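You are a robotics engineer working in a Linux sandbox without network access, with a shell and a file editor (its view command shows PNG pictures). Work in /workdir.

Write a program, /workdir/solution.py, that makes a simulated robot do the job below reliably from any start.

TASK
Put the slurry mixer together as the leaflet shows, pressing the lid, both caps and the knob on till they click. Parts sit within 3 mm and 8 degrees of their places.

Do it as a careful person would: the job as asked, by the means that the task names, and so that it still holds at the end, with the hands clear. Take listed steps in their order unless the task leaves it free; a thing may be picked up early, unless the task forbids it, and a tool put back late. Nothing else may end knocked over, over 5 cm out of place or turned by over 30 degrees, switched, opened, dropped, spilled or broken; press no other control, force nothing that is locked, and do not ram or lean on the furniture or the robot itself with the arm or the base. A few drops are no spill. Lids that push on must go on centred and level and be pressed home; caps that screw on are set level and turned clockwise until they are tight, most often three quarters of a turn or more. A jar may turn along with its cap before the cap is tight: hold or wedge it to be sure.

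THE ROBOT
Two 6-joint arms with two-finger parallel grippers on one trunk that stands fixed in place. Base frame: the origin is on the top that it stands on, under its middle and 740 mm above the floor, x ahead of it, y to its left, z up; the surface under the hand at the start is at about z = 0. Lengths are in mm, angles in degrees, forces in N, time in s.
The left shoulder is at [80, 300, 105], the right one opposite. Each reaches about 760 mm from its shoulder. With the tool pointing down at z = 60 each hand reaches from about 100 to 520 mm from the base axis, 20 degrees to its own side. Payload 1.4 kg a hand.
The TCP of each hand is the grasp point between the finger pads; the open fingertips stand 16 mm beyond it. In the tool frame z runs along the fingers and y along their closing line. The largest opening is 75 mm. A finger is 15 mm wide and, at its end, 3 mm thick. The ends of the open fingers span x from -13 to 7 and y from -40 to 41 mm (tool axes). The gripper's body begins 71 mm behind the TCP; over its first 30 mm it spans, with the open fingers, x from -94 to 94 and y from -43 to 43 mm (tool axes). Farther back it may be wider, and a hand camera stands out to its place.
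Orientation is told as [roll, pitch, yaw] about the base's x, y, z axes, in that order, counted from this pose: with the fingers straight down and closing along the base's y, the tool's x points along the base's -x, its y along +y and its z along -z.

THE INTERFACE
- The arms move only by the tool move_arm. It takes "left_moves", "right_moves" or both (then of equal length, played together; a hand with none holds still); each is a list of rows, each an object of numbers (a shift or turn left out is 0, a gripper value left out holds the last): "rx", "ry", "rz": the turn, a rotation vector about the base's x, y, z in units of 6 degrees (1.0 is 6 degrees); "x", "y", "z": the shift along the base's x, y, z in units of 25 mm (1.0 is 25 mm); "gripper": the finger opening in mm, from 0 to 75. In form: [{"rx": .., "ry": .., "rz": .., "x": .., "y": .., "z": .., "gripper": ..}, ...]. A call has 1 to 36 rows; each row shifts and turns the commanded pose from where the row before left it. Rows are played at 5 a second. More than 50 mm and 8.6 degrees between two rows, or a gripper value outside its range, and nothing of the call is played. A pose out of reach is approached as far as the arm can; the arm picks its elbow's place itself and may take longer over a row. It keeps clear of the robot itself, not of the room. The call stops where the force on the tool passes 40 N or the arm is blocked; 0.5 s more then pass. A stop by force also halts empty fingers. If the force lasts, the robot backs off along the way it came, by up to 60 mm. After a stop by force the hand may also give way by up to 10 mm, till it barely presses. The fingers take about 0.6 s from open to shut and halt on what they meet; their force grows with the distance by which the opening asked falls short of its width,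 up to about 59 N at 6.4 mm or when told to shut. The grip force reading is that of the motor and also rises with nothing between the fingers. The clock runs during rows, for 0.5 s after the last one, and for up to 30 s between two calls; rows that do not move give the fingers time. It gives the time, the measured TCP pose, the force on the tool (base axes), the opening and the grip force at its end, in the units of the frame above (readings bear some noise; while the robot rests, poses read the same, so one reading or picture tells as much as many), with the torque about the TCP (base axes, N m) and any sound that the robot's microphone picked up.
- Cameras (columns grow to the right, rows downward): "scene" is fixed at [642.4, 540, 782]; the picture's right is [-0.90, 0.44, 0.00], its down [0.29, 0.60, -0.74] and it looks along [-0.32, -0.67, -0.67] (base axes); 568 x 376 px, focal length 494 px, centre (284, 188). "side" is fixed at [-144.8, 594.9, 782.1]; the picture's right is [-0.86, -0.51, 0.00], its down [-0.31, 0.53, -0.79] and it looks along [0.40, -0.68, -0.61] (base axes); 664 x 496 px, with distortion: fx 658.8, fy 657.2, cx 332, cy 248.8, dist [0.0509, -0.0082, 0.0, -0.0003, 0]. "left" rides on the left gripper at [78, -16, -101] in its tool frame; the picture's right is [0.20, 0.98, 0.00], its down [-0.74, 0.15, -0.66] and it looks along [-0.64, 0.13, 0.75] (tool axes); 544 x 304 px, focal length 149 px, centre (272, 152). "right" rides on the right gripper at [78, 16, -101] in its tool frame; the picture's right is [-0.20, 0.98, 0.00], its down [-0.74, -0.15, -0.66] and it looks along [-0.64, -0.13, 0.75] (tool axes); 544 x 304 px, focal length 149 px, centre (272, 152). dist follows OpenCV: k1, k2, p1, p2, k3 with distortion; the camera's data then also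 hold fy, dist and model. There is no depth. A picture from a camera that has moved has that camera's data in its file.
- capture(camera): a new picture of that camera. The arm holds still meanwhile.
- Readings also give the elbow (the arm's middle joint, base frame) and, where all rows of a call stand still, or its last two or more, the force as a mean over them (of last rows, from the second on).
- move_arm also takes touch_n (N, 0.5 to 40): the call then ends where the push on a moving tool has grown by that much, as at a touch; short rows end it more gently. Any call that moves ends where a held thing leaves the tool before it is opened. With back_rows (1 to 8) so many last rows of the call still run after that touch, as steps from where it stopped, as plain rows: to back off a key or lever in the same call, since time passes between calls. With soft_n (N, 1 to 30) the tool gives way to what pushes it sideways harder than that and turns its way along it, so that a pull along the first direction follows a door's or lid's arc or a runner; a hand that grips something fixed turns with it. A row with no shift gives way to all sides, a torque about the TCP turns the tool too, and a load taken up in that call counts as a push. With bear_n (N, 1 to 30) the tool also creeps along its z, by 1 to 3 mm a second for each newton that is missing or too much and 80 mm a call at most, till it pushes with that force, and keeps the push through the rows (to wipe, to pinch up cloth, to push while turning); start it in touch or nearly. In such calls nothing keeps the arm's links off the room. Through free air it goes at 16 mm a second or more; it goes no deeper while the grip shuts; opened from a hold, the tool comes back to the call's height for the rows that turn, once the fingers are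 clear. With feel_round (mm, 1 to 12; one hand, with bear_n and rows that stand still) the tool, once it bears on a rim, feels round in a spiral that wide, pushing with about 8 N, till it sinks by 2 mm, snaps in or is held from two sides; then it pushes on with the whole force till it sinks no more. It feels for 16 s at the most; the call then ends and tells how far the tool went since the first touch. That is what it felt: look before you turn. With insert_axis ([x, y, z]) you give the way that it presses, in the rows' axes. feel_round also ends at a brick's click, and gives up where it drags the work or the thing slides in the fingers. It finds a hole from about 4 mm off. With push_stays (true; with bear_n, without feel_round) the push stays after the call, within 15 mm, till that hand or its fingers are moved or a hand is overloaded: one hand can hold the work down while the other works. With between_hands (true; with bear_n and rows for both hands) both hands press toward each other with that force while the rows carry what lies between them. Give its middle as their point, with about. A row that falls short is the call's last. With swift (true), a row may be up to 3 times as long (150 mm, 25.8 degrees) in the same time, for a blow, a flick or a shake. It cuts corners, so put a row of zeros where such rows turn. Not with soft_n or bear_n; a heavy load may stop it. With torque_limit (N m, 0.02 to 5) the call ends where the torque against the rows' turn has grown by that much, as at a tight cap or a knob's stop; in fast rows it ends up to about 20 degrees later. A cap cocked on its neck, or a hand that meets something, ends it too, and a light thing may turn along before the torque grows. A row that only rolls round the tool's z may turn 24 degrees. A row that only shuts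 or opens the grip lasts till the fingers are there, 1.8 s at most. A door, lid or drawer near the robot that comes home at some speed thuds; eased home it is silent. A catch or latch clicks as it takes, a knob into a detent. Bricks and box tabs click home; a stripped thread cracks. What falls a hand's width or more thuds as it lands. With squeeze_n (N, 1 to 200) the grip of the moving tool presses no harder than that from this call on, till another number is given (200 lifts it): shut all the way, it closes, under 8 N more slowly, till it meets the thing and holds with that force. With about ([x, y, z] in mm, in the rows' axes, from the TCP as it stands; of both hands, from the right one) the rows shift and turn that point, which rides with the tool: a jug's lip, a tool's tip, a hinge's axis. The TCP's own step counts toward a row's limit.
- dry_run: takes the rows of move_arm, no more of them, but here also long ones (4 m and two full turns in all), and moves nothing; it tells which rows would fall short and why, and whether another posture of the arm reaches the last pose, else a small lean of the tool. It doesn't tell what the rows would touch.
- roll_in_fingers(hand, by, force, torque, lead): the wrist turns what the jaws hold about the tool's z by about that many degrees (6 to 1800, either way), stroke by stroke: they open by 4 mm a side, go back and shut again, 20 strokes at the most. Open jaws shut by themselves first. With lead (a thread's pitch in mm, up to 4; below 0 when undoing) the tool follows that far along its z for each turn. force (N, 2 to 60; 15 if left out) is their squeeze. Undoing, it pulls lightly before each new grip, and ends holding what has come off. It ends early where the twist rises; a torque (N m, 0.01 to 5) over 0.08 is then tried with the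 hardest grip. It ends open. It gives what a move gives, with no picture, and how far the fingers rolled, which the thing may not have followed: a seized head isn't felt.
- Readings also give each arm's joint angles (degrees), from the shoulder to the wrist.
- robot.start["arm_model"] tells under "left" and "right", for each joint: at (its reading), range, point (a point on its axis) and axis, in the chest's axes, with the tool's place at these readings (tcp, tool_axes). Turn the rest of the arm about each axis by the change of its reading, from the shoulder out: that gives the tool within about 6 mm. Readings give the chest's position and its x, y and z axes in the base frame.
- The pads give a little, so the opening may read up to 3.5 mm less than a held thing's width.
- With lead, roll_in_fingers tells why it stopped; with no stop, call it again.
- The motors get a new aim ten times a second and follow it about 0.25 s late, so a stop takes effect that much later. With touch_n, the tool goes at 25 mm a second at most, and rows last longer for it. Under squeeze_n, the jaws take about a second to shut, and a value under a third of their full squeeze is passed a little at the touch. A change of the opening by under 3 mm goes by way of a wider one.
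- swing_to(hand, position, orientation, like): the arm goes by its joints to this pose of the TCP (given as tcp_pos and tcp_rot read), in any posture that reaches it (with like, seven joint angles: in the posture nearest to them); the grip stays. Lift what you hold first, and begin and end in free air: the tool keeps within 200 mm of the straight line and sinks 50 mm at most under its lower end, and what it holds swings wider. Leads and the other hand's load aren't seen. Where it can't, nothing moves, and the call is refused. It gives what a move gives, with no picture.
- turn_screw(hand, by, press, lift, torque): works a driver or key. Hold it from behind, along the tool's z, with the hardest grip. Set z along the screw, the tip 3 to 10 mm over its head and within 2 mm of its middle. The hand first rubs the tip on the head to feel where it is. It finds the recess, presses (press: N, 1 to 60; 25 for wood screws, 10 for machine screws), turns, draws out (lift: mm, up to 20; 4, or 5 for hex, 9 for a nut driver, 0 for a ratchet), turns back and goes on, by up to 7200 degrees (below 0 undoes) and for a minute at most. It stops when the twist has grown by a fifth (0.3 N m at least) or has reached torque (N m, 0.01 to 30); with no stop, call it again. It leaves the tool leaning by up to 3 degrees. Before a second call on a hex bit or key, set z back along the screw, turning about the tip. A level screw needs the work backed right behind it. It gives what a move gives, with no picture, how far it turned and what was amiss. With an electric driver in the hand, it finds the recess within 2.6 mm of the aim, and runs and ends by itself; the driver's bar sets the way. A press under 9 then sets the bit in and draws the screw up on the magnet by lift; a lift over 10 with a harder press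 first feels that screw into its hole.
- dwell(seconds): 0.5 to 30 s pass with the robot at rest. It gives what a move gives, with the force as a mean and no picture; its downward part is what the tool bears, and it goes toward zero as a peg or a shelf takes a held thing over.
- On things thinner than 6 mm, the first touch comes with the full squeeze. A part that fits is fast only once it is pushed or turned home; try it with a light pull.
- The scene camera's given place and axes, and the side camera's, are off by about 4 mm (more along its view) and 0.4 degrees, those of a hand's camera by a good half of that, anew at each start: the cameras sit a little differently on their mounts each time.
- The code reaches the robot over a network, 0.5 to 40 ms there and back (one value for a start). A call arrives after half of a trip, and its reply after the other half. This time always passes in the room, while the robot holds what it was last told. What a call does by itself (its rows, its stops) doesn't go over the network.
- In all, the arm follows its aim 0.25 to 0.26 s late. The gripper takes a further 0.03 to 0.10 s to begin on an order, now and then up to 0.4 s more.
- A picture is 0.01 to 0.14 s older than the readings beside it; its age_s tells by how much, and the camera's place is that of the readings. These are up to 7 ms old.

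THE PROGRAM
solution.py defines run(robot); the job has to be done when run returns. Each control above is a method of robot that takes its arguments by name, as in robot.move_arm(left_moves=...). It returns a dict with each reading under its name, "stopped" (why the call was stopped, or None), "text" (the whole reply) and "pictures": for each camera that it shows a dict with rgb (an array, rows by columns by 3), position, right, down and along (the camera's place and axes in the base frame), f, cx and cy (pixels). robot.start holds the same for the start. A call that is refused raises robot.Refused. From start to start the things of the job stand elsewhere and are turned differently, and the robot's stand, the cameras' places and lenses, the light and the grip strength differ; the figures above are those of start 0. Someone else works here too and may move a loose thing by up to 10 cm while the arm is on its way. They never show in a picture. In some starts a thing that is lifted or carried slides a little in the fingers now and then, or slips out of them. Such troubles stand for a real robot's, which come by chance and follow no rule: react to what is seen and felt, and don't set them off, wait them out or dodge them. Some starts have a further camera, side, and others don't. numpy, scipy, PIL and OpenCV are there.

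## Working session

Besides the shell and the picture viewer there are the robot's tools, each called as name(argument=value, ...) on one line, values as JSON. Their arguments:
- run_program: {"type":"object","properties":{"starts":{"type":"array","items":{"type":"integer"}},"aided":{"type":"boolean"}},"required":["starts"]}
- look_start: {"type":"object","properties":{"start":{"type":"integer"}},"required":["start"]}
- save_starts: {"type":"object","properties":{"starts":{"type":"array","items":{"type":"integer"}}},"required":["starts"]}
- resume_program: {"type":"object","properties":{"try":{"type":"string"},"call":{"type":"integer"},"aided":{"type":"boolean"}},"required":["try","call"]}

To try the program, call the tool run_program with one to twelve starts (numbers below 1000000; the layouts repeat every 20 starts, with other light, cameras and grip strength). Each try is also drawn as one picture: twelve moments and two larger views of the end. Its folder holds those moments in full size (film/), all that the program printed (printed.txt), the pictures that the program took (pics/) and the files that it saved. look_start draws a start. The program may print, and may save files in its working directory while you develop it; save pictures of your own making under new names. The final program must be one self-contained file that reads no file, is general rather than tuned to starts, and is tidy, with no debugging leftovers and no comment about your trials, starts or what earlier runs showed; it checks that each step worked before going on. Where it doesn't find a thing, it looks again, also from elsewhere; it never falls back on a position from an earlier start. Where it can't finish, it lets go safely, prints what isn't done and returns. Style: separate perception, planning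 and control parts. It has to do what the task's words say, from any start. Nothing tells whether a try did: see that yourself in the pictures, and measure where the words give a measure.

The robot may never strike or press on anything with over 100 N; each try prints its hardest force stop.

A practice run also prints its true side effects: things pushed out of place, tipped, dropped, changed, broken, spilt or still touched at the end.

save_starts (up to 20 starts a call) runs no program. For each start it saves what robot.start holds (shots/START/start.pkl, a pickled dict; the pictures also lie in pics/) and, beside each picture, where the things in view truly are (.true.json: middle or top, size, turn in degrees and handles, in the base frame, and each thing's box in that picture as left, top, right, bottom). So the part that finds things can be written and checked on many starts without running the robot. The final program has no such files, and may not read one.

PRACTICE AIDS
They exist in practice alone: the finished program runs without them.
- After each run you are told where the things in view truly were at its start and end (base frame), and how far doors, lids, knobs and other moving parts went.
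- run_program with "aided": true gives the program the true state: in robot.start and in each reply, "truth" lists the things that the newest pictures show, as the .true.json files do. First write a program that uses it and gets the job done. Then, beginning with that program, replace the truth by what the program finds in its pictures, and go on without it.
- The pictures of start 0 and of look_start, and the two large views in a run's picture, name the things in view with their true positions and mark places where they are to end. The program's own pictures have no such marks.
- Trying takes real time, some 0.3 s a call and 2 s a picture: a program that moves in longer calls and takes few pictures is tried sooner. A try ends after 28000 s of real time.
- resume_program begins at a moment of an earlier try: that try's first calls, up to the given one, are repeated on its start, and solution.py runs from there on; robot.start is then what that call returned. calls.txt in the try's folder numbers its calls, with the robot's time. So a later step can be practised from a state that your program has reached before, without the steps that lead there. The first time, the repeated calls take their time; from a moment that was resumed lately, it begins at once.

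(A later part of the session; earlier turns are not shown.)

run_program(starts=[400,401,402,403,404,405,406,407,408,409,410,411])

```text
start 400: the program ran to its end; ended at 1119 s after 485 calls; force stops 0; side effects: none; picture: runs/051_start400/film.png
truly, at the start (base frame, mm): mixer jug middle [241.0, -196.0, 55.0], turned -107.0 degrees; square shaft middle [465.0, 19.0, 81.0], turned -84.0 degrees; wire beater middle [136.0, -25.0, 15.0], turned -157.0 degrees; beater spacer middle [467.0, 116.0, 6.0], turned 41.0 degrees; wire beater middle [367.0, 26.0, 15.0], turned -46.0 degrees; shaft bush middle [455.0, -137.0, 12.0], turned 134.0 degrees; mixer crank middle [376.0, -103.0, 12.0], turned 79.0 degrees; mixer lid middle [398.0, -235.0, 13.0], turned -73.0 degrees; shaft cap middle [497.0, -213.0, 8.0], turned -129.0 degrees; crank knob middle [235.0, -33.0, 14.0], turned -84.0 degrees; spout cap middle [491.0, -321.0, 8.0], turned 17.0 degrees; broccoli crown middle [386.0, 279.0, 29.0], turned -146.0 degrees; broccoli crown middle [386.0, 207.0, 29.0], turned -99.0 degrees; pineapple chunk middle [312.0, 279.0, 18.0], turned -177.0 degrees; pineapple chunk middle [313.0, 206.0, 18.0], turned -130.0 degrees; vegetable board middle [314.0, 207.0, 5.0], turned -90.0 degrees
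truly, at the end (base frame, mm): mixer jug middle [241.0, -196.0, 55.0], turned -107.0 degrees; square shaft middle [246.0, -177.0, 83.0], turned -13.0 degrees; wire beater middle [247.0, -177.0, 86.0], turned 167.0 degrees; beater spacer middle [247.0, -176.0, 65.0], turned -13.0 degrees; wire beater middle [247.0, -176.0, 44.0], turned -14.0 degrees; shaft bush middle [246.0, -177.0, 126.0], turned 167.0 degrees; mixer crank middle [240.0, -196.0, 150.0], turned -107.0 degrees; mixer lid middle [247.0, -177.0, 115.0], turned -107.0 degrees; shaft cap middle [246.0, -177.0, 158.0], turned -99.0 degrees; crank knob middle [233.0, -218.0, 159.0], turned -124.0 degrees; spout cap middle [214.0, -167.0, 123.0], turned 37.0 degrees; pineapple chunk middle [312.0, 279.0, 18.0], turned -177.0 degrees; broccoli crown middle [386.0, 279.0, 29.0], turned -146.0 degrees; mushroom cap middle [242.0, 279.0, 21.0], turned 121.0 degrees; pineapple chunk middle [313.0, 206.0, 18.0], turned -130.0 degrees; broccoli crown middle [386.0, 207.0, 29.0], turned -99.0 degrees
The mixer is put together.

start 401: the program ran to its end; ended at 1094 s after 471 calls; force stops 0; side effects: none; picture: runs/051_start401/film.png
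truly, at the start (base frame, mm): mixer jug middle [356.0, -135.0, 55.0], turned -90.0 degrees; square shaft middle [468.0, -10.0, 81.0], turned -95.0 degrees; wire beater middle [184.0, -87.0, 15.0], turned -106.0 degrees; beater spacer middle [306.0, -251.0, 6.0], turned 53.0 degrees; wire beater middle [288.0, 13.0, 15.0], turned -94.0 degrees; shaft bush middle [482.0, -225.0, 12.0], turned -23.0 degrees; mixer crank middle [409.0, -288.0, 12.0], turned -150.0 degrees; mixer lid middle [206.0, -257.0, 13.0], turned -116.0 degrees; shaft cap middle [120.0, 48.0, 8.0], turned -12.0 degrees; crank knob middle [377.0, -15.0, 14.0], turned 129.0 degrees; spout cap middle [438.0, -97.0, 8.0], turned -129.0 degrees; broccoli crown middle [386.0, 279.0, 29.0], turned -146.0 degrees; broccoli crown middle [386.0, 207.0, 29.0], turned -99.0 degrees; pineapple chunk middle [312.0, 279.0, 18.0], turned -177.0 degrees; pineapple chunk middle [313.0, 206.0, 18.0], turned -130.0 degrees; vegetable board middle [314.0, 207.0, 5.0], turned -90.0 degrees
truly, at the end (base frame, mm): mixer jug middle [356.0, -135.0, 55.0], turned -90.0 degrees; square shaft middle [356.0, -115.0, 83.0], turned -91.0 degrees; wire beater middle [356.0, -115.0, 85.0], turned -90.0 degrees; beater spacer middle [356.0, -115.0, 65.0], turned 91.0 degrees; wire beater middle [356.0, -115.0, 43.0], turned -90.0 degrees; shaft bush middle [356.0, -115.0, 126.0], turned 2.0 degrees; mixer crank middle [355.0, -135.0, 150.0], turned -92.0 degrees; mixer lid middle [356.0, -115.0, 115.0], turned -91.0 degrees; shaft cap middle [356.0, -115.0, 158.0], turned -58.0 degrees; crank knob middle [354.0, -158.0, 160.0], turned 163.0 degrees; spout cap middle [322.0, -115.0, 123.0], turned -123.0 degrees; pineapple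 chunk middle [312.0, 279.0, 18.0], turned -177.0 degrees; broccoli crown middle [386.0, 279.0, 29.0], turned -146.0 degrees; mushroom cap middle [242.0, 279.0, 21.0], turned 121.0 degrees; pineapple chunk middle [313.0, 206.0, 18.0], turned -130.0 degrees; broccoli crown middle [386.0, 207.0, 29.0], turned -99.0 degrees
The mixer is put together.

start 402: the program ran to its end; ended at 1388 s after 724 calls; force stops 0; side effects: none; picture: runs/051_start402/film.png
truly, at the start (base frame, mm): mixer jug middle [439.0, -149.0, 55.0], turned 114.0 degrees; square shaft middle [471.0, -11.0, 81.0], turned -67.0 degrees; wire beater middle [191.0, -73.0, 15.0], turned -79.0 degrees; beater spacer middle [125.0, -242.0, 6.0], turned 92.0 degrees; wire beater middle [364.0, 13.0, 15.0], turned -58.0 degrees; shaft bush middle [311.0, -111.0, 12.0], turned -148.0 degrees; mixer crank middle [311.0, -290.0, 12.0], turned -89.0 degrees; mixer lid middle [435.0, -316.0, 13.0], turned 112.0 degrees; shaft cap middle [248.0, -147.0, 8.0], turned -37.0 degrees; crank knob middle [168.0, -225.0, 14.0], turned 119.0 degrees; spout cap middle [266.0, 42.0, 8.0], turned -59.0 degrees; broccoli crown middle [386.0, 279.0, 29.0], turned -146.0 degrees; broccoli crown middle [386.0, 207.0, 29.0], turned -99.0 degrees; pineapple chunk middle [312.0, 279.0, 18.0], turned -177.0 degrees; pineapple chunk middle [313.0, 206.0, 18.0], turned -130.0 degrees; vegetable board middle [314.0, 207.0, 5.0], turned -90.0 degrees
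truly, at the end (base frame, mm): mixer jug middle [440.0, -149.0, 55.0], turned 114.0 degrees; square shaft middle [448.0, -167.0, 83.0], turned -67.0 degrees; wire beater middle [447.0, -167.0, 43.0], turned -157.0 degrees; beater spacer middle [448.0, -166.0, 65.0], turned 22.0 degrees; wire beater middle [448.0, -167.0, 85.0], turned -68.0 degrees; shaft bush middle [448.0, -167.0, 126.0], turned -161.0 degrees; mixer crank middle [440.0, -149.0, 150.0], turned 115.0 degrees; mixer lid middle [448.0, -167.0, 115.0], turned 111.0 degrees; shaft cap middle [448.0, -167.0, 158.0], turned -52.0 degrees; crank knob middle [431.0, -129.0, 160.0], turned 151.0 degrees; spout cap middle [479.0, -154.0, 123.0], turned -101.0 degrees; broccoli crown middle [386.0, 279.0, 29.0], turned -146.0 degrees; pineapple chunk middle [312.0, 279.0, 18.0], turned -177.0 degrees; broccoli crown middle [386.0, 207.0, 29.0], turned -99.0 degrees; pineapple chunk middle [313.0, 206.0, 18.0], turned -130.0 degrees; mushroom cap middle [242.0, 207.0, 21.0], turned 168.0 degrees
Setback with the shaft: the jug is not where it was
Setback with the spacer: there is no way to grasp it
Setback with the spacer: the way is out of the arm's reach
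Setback with the beater: it is not where it was
The mixer is put together.

start 403: the program ran to its end; ended at 1127 s after 486 calls; force stops 0; side effects: none; picture: runs/051_start403/film.png
truly, at the start (base frame, mm): mixer jug middle [360.0, -135.0, 55.0], turned -90.0 degrees; square shaft middle [479.0, -51.0, 81.0], turned -89.0 degrees; wire beater middle [205.0, -5.0, 15.0], turned -66.0 degrees; beater spacer middle [196.0, -137.0, 6.0], turned 168.0 degrees; wire beater middle [378.0, 33.0, 15.0], turned -77.0 degrees; shaft bush middle [167.0, -236.0, 12.0], turned -55.0 degrees; mixer crank middle [261.0, -121.0, 12.0], turned -163.0 degrees; mixer lid middle [348.0, -284.0, 13.0], turned -7.0 degrees; shaft cap middle [484.0, -202.0, 8.0], turned 123.0 degrees; crank knob middle [85.0, -134.0, 14.0], turned -43.0 degrees; spout cap middle [219.0, -222.0, 8.0], turned -74.0 degrees; broccoli crown middle [386.0, 279.0, 29.0], turned -146.0 degrees; broccoli crown middle [386.0, 207.0, 29.0], turned -99.0 degrees; pineapple chunk middle [312.0, 279.0, 18.0], turned -177.0 degrees; pineapple chunk middle [313.0, 206.0, 18.0], turned -130.0 degrees; vegetable board middle [314.0, 207.0, 5.0], turned -90.0 degrees
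truly, at the end (base frame, mm): mixer jug middle [360.0, -135.0, 55.0], turned -90.0 degrees; square shaft middle [361.0, -115.0, 83.0], turned -91.0 degrees; wire beater middle [361.0, -114.0, 44.0], turned -91.0 degrees; beater spacer middle [361.0, -115.0, 65.0], turned 178.0 degrees; wire beater middle [360.0, -114.0, 86.0], turned -93.0 degrees; shaft bush middle [360.0, -115.0, 126.0], turned 0.0 degrees; mixer crank middle [362.0, -134.0, 150.0], turned -90.0 degrees; mixer lid middle [360.0, -115.0, 115.0], turned -90.0 degrees; shaft cap middle [361.0, -114.0, 158.0], turned 131.0 degrees; crank knob middle [362.0, -156.0, 160.0], turned -69.0 degrees; spout cap middle [326.0, -115.0, 123.0], turned -38.0 degrees; pineapple chunk middle [312.0, 279.0, 18.0], turned -177.0 degrees; broccoli crown middle [386.0, 279.0, 29.0], turned -146.0 degrees; mushroom cap middle [242.0, 279.0, 21.0], turned 121.0 degrees; pineapple chunk middle [313.0, 206.0, 18.0], turned -130.0 degrees; broccoli crown middle [386.0, 207.0, 29.0], turned -99.0 degrees
Setback with the beater: it is not where it was
The mixer is put together.

start 404: the program ran to its end; ended at 1266 s after 520 calls; force stops 0; side effects: none; picture: runs/051_start404/film.png
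truly, at the start (base frame, mm): mixer jug middle [445.0, -138.0, 55.0], turned -100.0 degrees; square shaft middle [416.0, 8.0, 81.0], turned -79.0 degrees; wire beater middle [126.0, -144.0, 15.0], turned 165.0 degrees; beater spacer middle [256.0, -145.0, 6.0], turned 0.0 degrees; wire beater middle [326.0, 39.0, 15.0], turned -6.0 degrees; shaft bush middle [270.0, -45.0, 12.0], turned -85.0 degrees; mixer crank middle [233.0, -262.0, 12.0], turned 109.0 degrees; mixer lid middle [346.0, -287.0, 13.0], turned -99.0 degrees; shaft cap middle [135.0, -240.0, 8.0], turned 41.0 degrees; crank knob middle [330.0, -123.0, 14.0], turned 34.0 degrees; spout cap middle [491.0, -326.0, 8.0], turned 77.0 degrees; broccoli crown middle [386.0, 279.0, 29.0], turned -146.0 degrees; broccoli crown middle [386.0, 207.0, 29.0], turned -99.0 degrees; pineapple chunk middle [312.0, 279.0, 18.0], turned -177.0 degrees; pineapple chunk middle [313.0, 206.0, 18.0], turned -130.0 degrees; vegetable board middle [314.0, 207.0, 5.0], turned -90.0 degrees
truly, at the end (base frame, mm): mixer jug middle [446.0, -138.0, 55.0], turned -100.0 degrees; square shaft middle [449.0, -118.0, 83.0], turned -98.0 degrees; wire beater middle [450.0, -117.0, 85.0], turned 82.0 degrees; beater spacer middle [450.0, -117.0, 65.0], turned -8.0 degrees; wire beater middle [449.0, -117.0, 43.0], turned -8.0 degrees; shaft bush middle [449.0, -118.0, 126.0], turned -97.0 degrees; mixer crank middle [446.0, -137.0, 150.0], turned -101.0 degrees; mixer lid middle [449.0, -118.0, 115.0], turned -101.0 degrees; shaft cap middle [450.0, -118.0, 158.0], turned -21.0 degrees; crank knob middle [442.0, -159.0, 160.0], turned 32.0 degrees; spout cap middle [416.0, -112.0, 123.0], turned 102.0 degrees; pineapple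 chunk middle [312.0, 279.0, 18.0], turned -177.0 degrees; broccoli crown middle [386.0, 279.0, 29.0], turned -146.0 degrees; pineapple chunk middle [313.0, 206.0, 18.0], turned -130.0 degrees; broccoli crown middle [386.0, 207.0, 29.0], turned -99.0 degrees; mushroom cap middle [242.0, 207.0, 21.0], turned 168.0 degrees
The mixer is put together.

start 405: the program ran to its end; ended at 1014 s after 446 calls; force stops 0; side effects: none; picture: runs/051_start405/film.png
truly, at the start (base frame, mm): mixer jug middle [357.0, -224.0, 55.0], turned -94.0 degrees; square shaft middle [473.0, -46.0, 81.0], turned -98.0 degrees; wire beater middle [155.0, -130.0, 15.0], turned -25.0 degrees; beater spacer middle [483.0, -160.0, 6.0], turned -63.0 degrees; wire beater middle [285.0, -73.0, 15.0], turned -29.0 degrees; shaft bush middle [121.0, -448.0, 12.0], turned 140.0 degrees; mixer crank middle [191.0, -380.0, 12.0], turned -10.0 degrees; mixer lid middle [395.0, -384.0, 13.0], turned 169.0 degrees; shaft cap middle [307.0, -322.0, 8.0], turned -89.0 degrees; crank knob middle [381.0, -104.0, 14.0], turned 13.0 degrees; spout cap middle [265.0, -290.0, 8.0], turned 45.0 degrees; skewer rack middle [361.0, 345.0, 94.0], turned -90.0 degrees; broccoli crown middle [386.0, 179.0, 29.0], turned -146.0 degrees; pineapple chunk middle [312.0, 179.0, 18.0], turned -177.0 degrees; steel skewer middle [411.0, 483.0, 90.0], turned -90.0 degrees; broccoli crown middle [386.0, 107.0, 29.0], turned -99.0 degrees
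truly, at the end (base frame, mm): mixer jug middle [357.0, -224.0, 55.0], turned -94.0 degrees; square shaft middle [358.0, -204.0, 83.0], turned -94.0 degrees; wire beater middle [358.0, -204.0, 43.0], turned -91.0 degrees; beater spacer middle [358.0, -204.0, 65.0], turned -2.0 degrees; wire beater middle [357.0, -204.0, 85.0], turned -6.0 degrees; shaft bush middle [358.0, -204.0, 126.0], turned -93.0 degrees; mixer crank middle [356.0, -225.0, 150.0], turned -95.0 degrees; mixer lid middle [358.0, -204.0, 115.0], turned -94.0 degrees; shaft cap middle [357.0, -205.0, 158.0], turned -78.0 degrees; crank knob middle [354.0, -247.0, 160.0], turned 37.0 degrees; spout cap middle [324.0, -202.0, 123.0], turned 70.0 degrees; skewer rack middle [361.0, 345.0, 94.0], turned -90.0 degrees; pineapple chunk middle [312.0, 179.0, 18.0], turned -177.0 degrees; broccoli crown middle [386.0, 179.0, 29.0], turned -146.0 degrees; mushroom cap middle [242.0, 179.0, 21.0], turned 121.0 degrees; steel skewer middle [411.0, 483.0, 90.0], turned -90.0 degrees
The mixer is put together.

start 406: the program ran to its end; ended at 1057 s after 477 calls; force stops 0; side effects: none; picture: runs/051_start406/film.png
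truly, at the start (base frame, mm): mixer jug middle [372.0, -133.0, 55.0], turned -88.0 degrees; square shaft middle [471.0, 53.0, 81.0], turned -80.0 degrees; wire beater middle [251.0, -42.0, 15.0], turned -14.0 degrees; beater spacer middle [470.0, -105.0, 6.0], turned -144.0 degrees; wire beater middle [367.0, 26.0, 15.0], turned -166.0 degrees; shaft bush middle [290.0, -194.0, 12.0], turned -69.0 degrees; mixer crank middle [168.0, -223.0, 12.0], turned 48.0 degrees; mixer lid middle [450.0, -284.0, 13.0], turned -178.0 degrees; shaft cap middle [291.0, -236.0, 8.0], turned -170.0 degrees; crank knob middle [364.0, -306.0, 14.0], turned 34.0 degrees; spout cap middle [246.0, 49.0, 8.0], turned 28.0 degrees; broccoli crown middle [386.0, 279.0, 29.0], turned -146.0 degrees; broccoli crown middle [386.0, 207.0, 29.0], turned -99.0 degrees; pineapple chunk middle [312.0, 279.0, 18.0], turned -177.0 degrees; pineapple chunk middle [313.0, 206.0, 18.0], turned -130.0 degrees; vegetable board middle [314.0, 207.0, 5.0], turned -90.0 degrees
truly, at the end (base frame, mm): mixer jug middle [372.0, -133.0, 55.0], turned -88.0 degrees; square shaft middle [371.0, -113.0, 83.0], turned -89.0 degrees; wire beater middle [371.0, -112.0, 43.0], turned 3.0 degrees; beater spacer middle [371.0, -112.0, 65.0], turned 1.0 degrees; wire beater middle [371.0, -112.0, 85.0], turned -177.0 degrees; shaft bush middle [371.0, -113.0, 126.0], turned -87.0 degrees; mixer crank middle [372.0, -132.0, 150.0], turned -89.0 degrees; mixer lid middle [371.0, -113.0, 115.0], turned -87.0 degrees; shaft cap middle [371.0, -113.0, 158.0], turned -161.0 degrees; crank knob middle [372.0, -154.0, 160.0], turned 63.0 degrees; spout cap middle [337.0, -115.0, 123.0], turned 0.0 degrees; broccoli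 crown middle [386.0, 279.0, 29.0], turned -146.0 degrees; pineapple chunk middle [312.0, 279.0, 18.0], turned -177.0 degrees; broccoli crown middle [386.0, 207.0, 29.0], turned -99.0 degrees; pineapple chunk middle [313.0, 206.0, 18.0], turned -130.0 degrees; mushroom cap middle [242.0, 207.0, 21.0], turned 168.0 degrees
The mixer is put together.

start 407: the program ran to its end; ended at 1162 s after 517 calls; force stops 0; side effects: none; picture: runs/051_start407/film.png
truly, at the start (base frame, mm): mixer jug middle [348.0, -127.0, 55.0], turned -160.0 degrees; square shaft middle [461.0, -2.0, 81.0], turned -67.0 degrees; wire beater middle [187.0, 29.0, 15.0], turned 172.0 degrees; beater spacer middle [205.0, -310.0, 6.0], turned 176.0 degrees; wire beater middle [324.0, 19.0, 15.0], turned 61.0 degrees; shaft bush middle [154.0, -318.0, 12.0], turned 97.0 degrees; mixer crank middle [146.0, -69.0, 12.0], turned 56.0 degrees; mixer lid middle [326.0, -287.0, 13.0], turned -132.0 degrees; shaft cap middle [214.0, -94.0, 8.0], turned -87.0 degrees; crank knob middle [181.0, -144.0, 14.0], turned -143.0 degrees; spout cap middle [80.0, -181.0, 8.0], turned 8.0 degrees; broccoli crown middle [386.0, 279.0, 29.0], turned -146.0 degrees; broccoli crown middle [386.0, 207.0, 29.0], turned -99.0 degrees; pineapple chunk middle [312.0, 279.0, 18.0], turned -177.0 degrees; pineapple chunk middle [313.0, 206.0, 18.0], turned -130.0 degrees; vegetable board middle [314.0, 207.0, 5.0], turned -90.0 degrees
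truly, at the end (base frame, mm): mixer jug middle [347.0, -127.0, 55.0], turned -160.0 degrees; square shaft middle [366.0, -120.0, 83.0], turned -69.0 degrees; wire beater middle [366.0, -120.0, 44.0], turned 111.0 degrees; beater spacer middle [366.0, -120.0, 65.0], turned -73.0 degrees; wire beater middle [366.0, -120.0, 85.0], turned 105.0 degrees; shaft bush middle [366.0, -120.0, 126.0], turned -67.0 degrees; mixer crank middle [347.0, -127.0, 150.0], turned -160.0 degrees; mixer lid middle [366.0, -120.0, 115.0], turned -159.0 degrees; shaft cap middle [366.0, -120.0, 158.0], turned -111.0 degrees; crank knob middle [326.0, -135.0, 160.0], turned -151.0 degrees; spout cap middle [354.0, -88.0, 123.0], turned 94.0 degrees; pineapple chunk middle [312.0, 279.0, 18.0], turned -177.0 degrees; broccoli crown middle [386.0, 279.0, 29.0], turned -146.0 degrees; mushroom cap middle [242.0, 279.0, 21.0], turned 121.0 degrees; pineapple chunk middle [313.0, 206.0, 18.0], turned -130.0 degrees; mushroom cap middle [242.0, 207.0, 21.0], turned 168.0 degrees
The mixer is put together.

start 408: the program ran to its end; ended at 1084 s after 479 calls; force stops 0; side effects: none; picture: runs/051_start408/film.png
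truly, at the start (base frame, mm): mixer jug middle [373.0, -123.0, 55.0], turned 75.0 degrees; square shaft middle [467.0, 46.0, 81.0], turned -90.0 degrees; wire beater middle [120.0, 3.0, 15.0], turned 97.0 degrees; beater spacer middle [399.0, 31.0, 6.0], turned -78.0 degrees; wire beater middle [130.0, -106.0, 15.0], turned -17.0 degrees; shaft bush middle [273.0, -140.0, 12.0], turned -56.0 degrees; mixer crank middle [125.0, -196.0, 12.0], turned 40.0 degrees; mixer lid middle [343.0, -288.0, 13.0], turned 95.0 degrees; shaft cap middle [214.0, -136.0, 8.0], turned 180.0 degrees; crank knob middle [239.0, 48.0, 14.0], turned -177.0 degrees; spout cap middle [233.0, -235.0, 8.0], turned -179.0 degrees; broccoli crown middle [386.0, 279.0, 29.0], turned -146.0 degrees; broccoli crown middle [386.0, 207.0, 29.0], turned -99.0 degrees; pineapple chunk middle [312.0, 279.0, 18.0], turned -177.0 degrees; pineapple chunk middle [313.0, 206.0, 18.0], turned -130.0 degrees; vegetable board middle [314.0, 207.0, 5.0], turned -90.0 degrees
truly, at the end (base frame, mm): mixer jug middle [373.0, -123.0, 55.0], turned 74.0 degrees; square shaft middle [367.0, -142.0, 83.0], turned -107.0 degrees; wire beater middle [367.0, -141.0, 44.0], turned 74.0 degrees; beater spacer middle [367.0, -142.0, 65.0], turned -108.0 degrees; wire beater middle [367.0, -142.0, 86.0], turned -105.0 degrees; shaft bush middle [368.0, -142.0, 126.0], turned -107.0 degrees; mixer crank middle [372.0, -124.0, 150.0], turned 73.0 degrees; mixer lid middle [368.0, -142.0, 115.0], turned 76.0 degrees; shaft cap middle [367.0, -142.0, 158.0], turned 164.0 degrees; crank knob middle [378.0, -102.0, 160.0], turned 154.0 degrees; spout cap middle [401.0, -150.0, 123.0], turned -179.0 degrees; pineapple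 chunk middle [312.0, 279.0, 18.0], turned -177.0 degrees; broccoli crown middle [386.0, 279.0, 29.0], turned -146.0 degrees; mushroom cap middle [242.0, 279.0, 21.0], turned 121.0 degrees; pineapple chunk middle [313.0, 206.0, 18.0], turned -130.0 degrees; broccoli crown middle [386.0, 207.0, 29.0], turned -99.0 degrees
The mixer is put together.

start 409: the program ran to its end; ended at 1293 s after 571 calls; force stops 0; side effects: none; picture: runs/051_start409/film.png
truly, at the start (base frame, mm): mixer jug middle [334.0, -122.0, 55.0], turned -92.0 degrees; square shaft middle [466.0, 0.0, 81.0], turned -90.0 degrees; wire beater middle [242.0, 41.0, 15.0], turned -101.0 degrees; beater spacer middle [258.0, -162.0, 6.0], turned -22.0 degrees; wire beater middle [368.0, 31.0, 15.0], turned -66.0 degrees; shaft bush middle [194.0, -311.0, 12.0], turned -42.0 degrees; mixer crank middle [436.0, -140.0, 12.0], turned 55.0 degrees; mixer lid middle [387.0, -300.0, 13.0], turned 43.0 degrees; shaft cap middle [141.0, -47.0, 8.0], turned 113.0 degrees; crank knob middle [176.0, -97.0, 14.0], turned 123.0 degrees; spout cap middle [125.0, -213.0, 8.0], turned 95.0 degrees; broccoli crown middle [386.0, 279.0, 29.0], turned -146.0 degrees; broccoli crown middle [386.0, 207.0, 29.0], turned -99.0 degrees; pineapple chunk middle [312.0, 279.0, 18.0], turned -177.0 degrees; pineapple chunk middle [313.0, 206.0, 18.0], turned -130.0 degrees; vegetable board middle [314.0, 207.0, 5.0], turned -90.0 degrees
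truly, at the end (base frame, mm): mixer jug middle [334.0, -122.0, 55.0], turned -92.0 degrees; square shaft middle [335.0, -103.0, 83.0], turned -92.0 degrees; wire beater middle [334.0, -102.0, 44.0], turned -97.0 degrees; beater spacer middle [335.0, -103.0, 65.0], turned -2.0 degrees; wire beater middle [334.0, -103.0, 85.0], turned -3.0 degrees; shaft bush middle [335.0, -103.0, 126.0], turned 87.0 degrees; mixer crank middle [334.0, -123.0, 150.0], turned -91.0 degrees; mixer lid middle [335.0, -103.0, 115.0], turned -91.0 degrees; shaft cap middle [335.0, -103.0, 158.0], turned 79.0 degrees; crank knob middle [333.0, -146.0, 159.0], turned 90.0 degrees; spout cap middle [301.0, -102.0, 123.0], turned -129.0 degrees; pineapple chunk middle [312.0, 279.0, 18.0], turned -177.0 degrees; broccoli crown middle [386.0, 279.0, 29.0], turned -146.0 degrees; mushroom cap middle [242.0, 279.0, 21.0], turned 121.0 degrees; pineapple chunk middle [313.0, 206.0, 18.0], turned -130.0 degrees; broccoli crown middle [386.0, 207.0, 29.0], turned -99.0 degrees
Setback with the crank: the fingers did not close on it
The mixer is put together.

start 410: the program ran to its end; ended at 1184 s after 518 calls; force stops 0; side effects: none; picture: runs/051_start410/film.png
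truly, at the start (base frame, mm): mixer jug middle [301.0, -112.0, 55.0], turned -87.0 degrees; square shaft middle [451.0, -9.0, 81.0], turned -70.0 degrees; wire beater middle [110.0, -101.0, 15.0], turned -13.0 degrees; beater spacer middle [388.0, -174.0, 6.0], turned 179.0 degrees; wire beater middle [264.0, 25.0, 15.0], turned 114.0 degrees; shaft bush middle [185.0, -131.0, 12.0], turned 177.0 degrees; mixer crank middle [280.0, -300.0, 12.0], turned 128.0 degrees; mixer lid middle [395.0, -291.0, 13.0], turned -114.0 degrees; shaft cap middle [196.0, -175.0, 8.0], turned 12.0 degrees; crank knob middle [212.0, -231.0, 14.0], turned -120.0 degrees; spout cap middle [219.0, -59.0, 8.0], turned -36.0 degrees; broccoli crown middle [386.0, 279.0, 29.0], turned -146.0 degrees; broccoli crown middle [386.0, 207.0, 29.0], turned -99.0 degrees; pineapple chunk middle [312.0, 279.0, 18.0], turned -177.0 degrees; pineapple chunk middle [313.0, 206.0, 18.0], turned -130.0 degrees; vegetable board middle [314.0, 207.0, 5.0], turned -90.0 degrees
truly, at the end (base frame, mm): mixer jug middle [302.0, -110.0, 55.0], turned -90.0 degrees; square shaft middle [302.0, -90.0, 83.0], turned -91.0 degrees; wire beater middle [302.0, -89.0, 85.0], turned -90.0 degrees; beater spacer middle [302.0, -90.0, 65.0], turned 177.0 degrees; wire beater middle [302.0, -90.0, 43.0], turned 92.0 degrees; shaft bush middle [302.0, -90.0, 126.0], turned 180.0 degrees; mixer crank middle [302.0, -110.0, 150.0], turned -92.0 degrees; mixer lid middle [302.0, -90.0, 115.0], turned -90.0 degrees; shaft cap middle [302.0, -90.0, 158.0], turned 26.0 degrees; crank knob middle [301.0, -132.0, 160.0], turned -86.0 degrees; spout cap middle [268.0, -90.0, 123.0], turned -30.0 degrees; pineapple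 chunk middle [312.0, 279.0, 18.0], turned -177.0 degrees; broccoli crown middle [386.0, 279.0, 29.0], turned -146.0 degrees; mushroom cap middle [242.0, 279.0, 21.0], turned 121.0 degrees; pineapple chunk middle [313.0, 206.0, 18.0], turned -130.0 degrees; broccoli crown middle [386.0, 207.0, 29.0], turned -99.0 degrees
Setback with the spout cap: something is in the hand's way
The mixer is put together.

start 411: the program ran to its end; ended at 1052 s after 485 calls; force stops 0; side effects: none; picture: runs/051_start411/film.png
truly, at the start (base frame, mm): mixer jug middle [350.0, -106.0, 55.0], turned 9.0 degrees; square shaft middle [473.0, -27.0, 81.0], turned -102.0 degrees; wire beater middle [220.0, 37.0, 15.0], turned -92.0 degrees; beater spacer middle [458.0, -286.0, 6.0], turned -106.0 degrees; wire beater middle [373.0, 42.0, 15.0], turned -94.0 degrees; shaft bush middle [206.0, -309.0, 12.0], turned 108.0 degrees; mixer crank middle [210.0, -219.0, 12.0], turned -65.0 degrees; mixer lid middle [133.0, -86.0, 13.0], turned 67.0 degrees; shaft cap middle [112.0, -196.0, 8.0], turned 56.0 degrees; crank knob middle [296.0, -229.0, 14.0], turned 49.0 degrees; spout cap middle [158.0, -229.0, 8.0], turned 76.0 degrees; broccoli crown middle [386.0, 279.0, 29.0], turned -146.0 degrees; broccoli crown middle [386.0, 207.0, 29.0], turned -99.0 degrees; pineapple chunk middle [312.0, 279.0, 18.0], turned -177.0 degrees; pineapple chunk middle [313.0, 206.0, 18.0], turned -130.0 degrees; vegetable board middle [314.0, 207.0, 5.0], turned -90.0 degrees
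truly, at the end (base frame, mm): mixer jug middle [350.0, -106.0, 55.0], turned 9.0 degrees; square shaft middle [330.0, -109.0, 83.0], turned -80.0 degrees; wire beater middle [330.0, -109.0, 43.0], turned -83.0 degrees; beater spacer middle [330.0, -109.0, 65.0], turned -83.0 degrees; wire beater middle [330.0, -109.0, 85.0], turned -83.0 degrees; shaft bush middle [330.0, -109.0, 126.0], turned -170.0 degrees; mixer crank middle [350.0, -106.0, 150.0], turned 8.0 degrees; mixer lid middle [330.0, -109.0, 115.0], turned 8.0 degrees; shaft cap middle [330.0, -109.0, 158.0], turned -59.0 degrees; crank knob middle [372.0, -103.0, 160.0], turned 60.0 degrees; spout cap middle [335.0, -143.0, 123.0], turned -21.0 degrees; pineapple chunk middle [312.0, 279.0, 18.0], turned -177.0 degrees; broccoli crown middle [386.0, 279.0, 29.0], turned -146.0 degrees; mushroom cap middle [242.0, 279.0, 21.0], turned 121.0 degrees; pineapple chunk middle [313.0, 206.0, 18.0], turned -130.0 degrees; broccoli crown middle [386.0, 207.0, 29.0], turned -99.0 degrees
Setback with the shaft cap: the arm fell short
The mixer is put together.
```

```bash
cd /workdir && cmp solution.py bak/solution_m15.py && echo same && wc -l solution.py && ls -d runs/051* && ls runs/051_start400 | head -20
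```

```text
same
2228 solution.py
runs/051_start400
runs/051_start401
runs/051_start402
runs/051_start403
runs/051_start404
runs/051_start405
runs/051_start406
runs/051_start407
runs/051_start408
runs/051_start409
runs/051_start410
runs/051_start411
calls.txt
film
film.png
pics
printed.txt
solution.py
```

View /workdir/runs/051_start410/film.png

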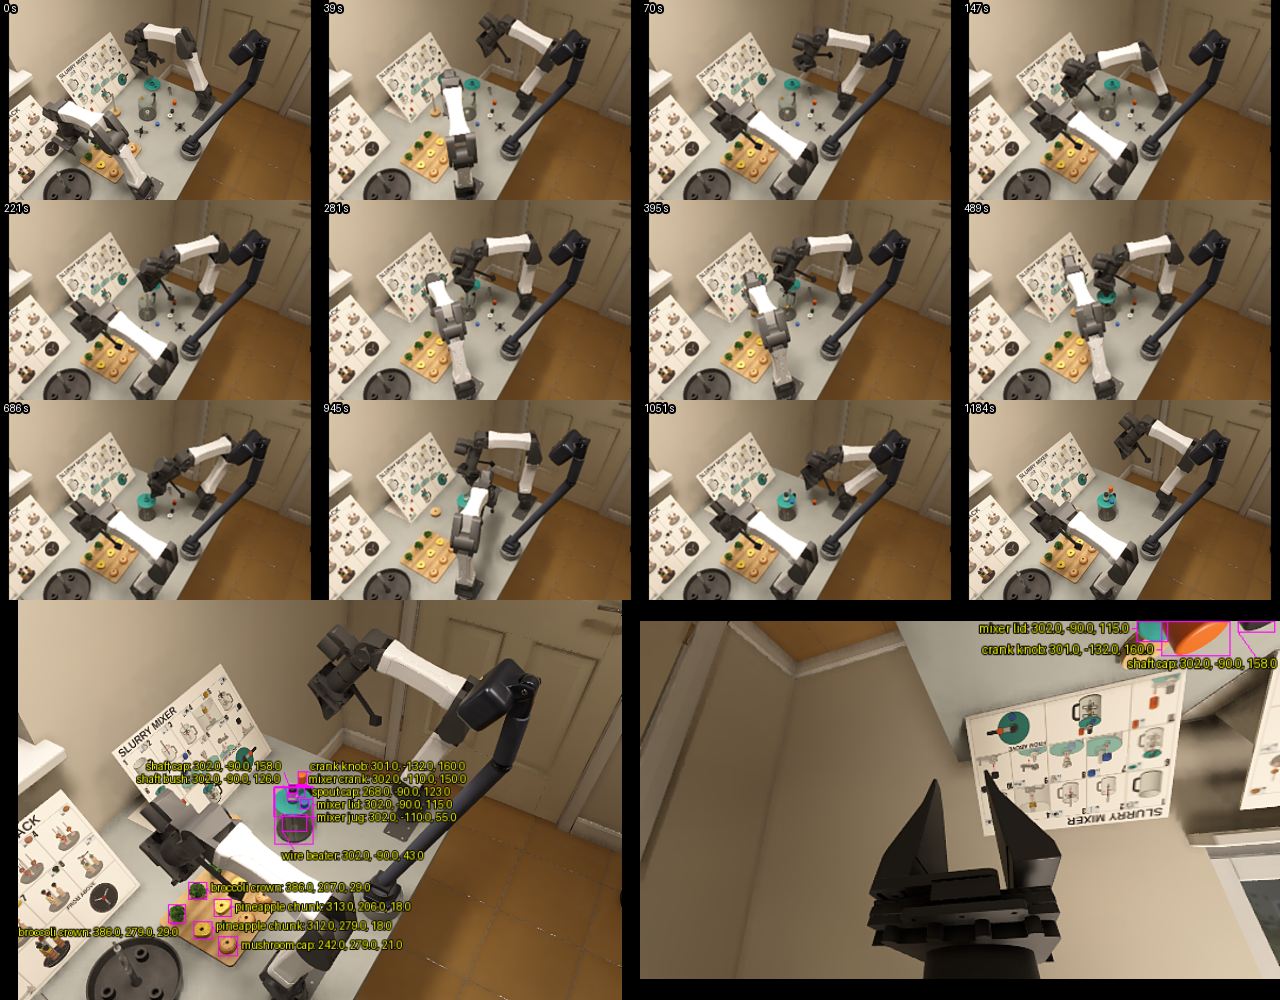

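```bash
cd /workdir && ls runs/051_start410/film && cat runs/051_start410/printed.txt
```

```text
00_0s.png
01_39s.png
02_70s.png
03_147s.png
04_221s.png
05_281s.png
06_395s.png
07_489s.png
08_686s.png
09_945s.png
10_1051s.png
11_1184s.png
Setback with the spout cap: something is in the hand's way
The mixer is put together.
```

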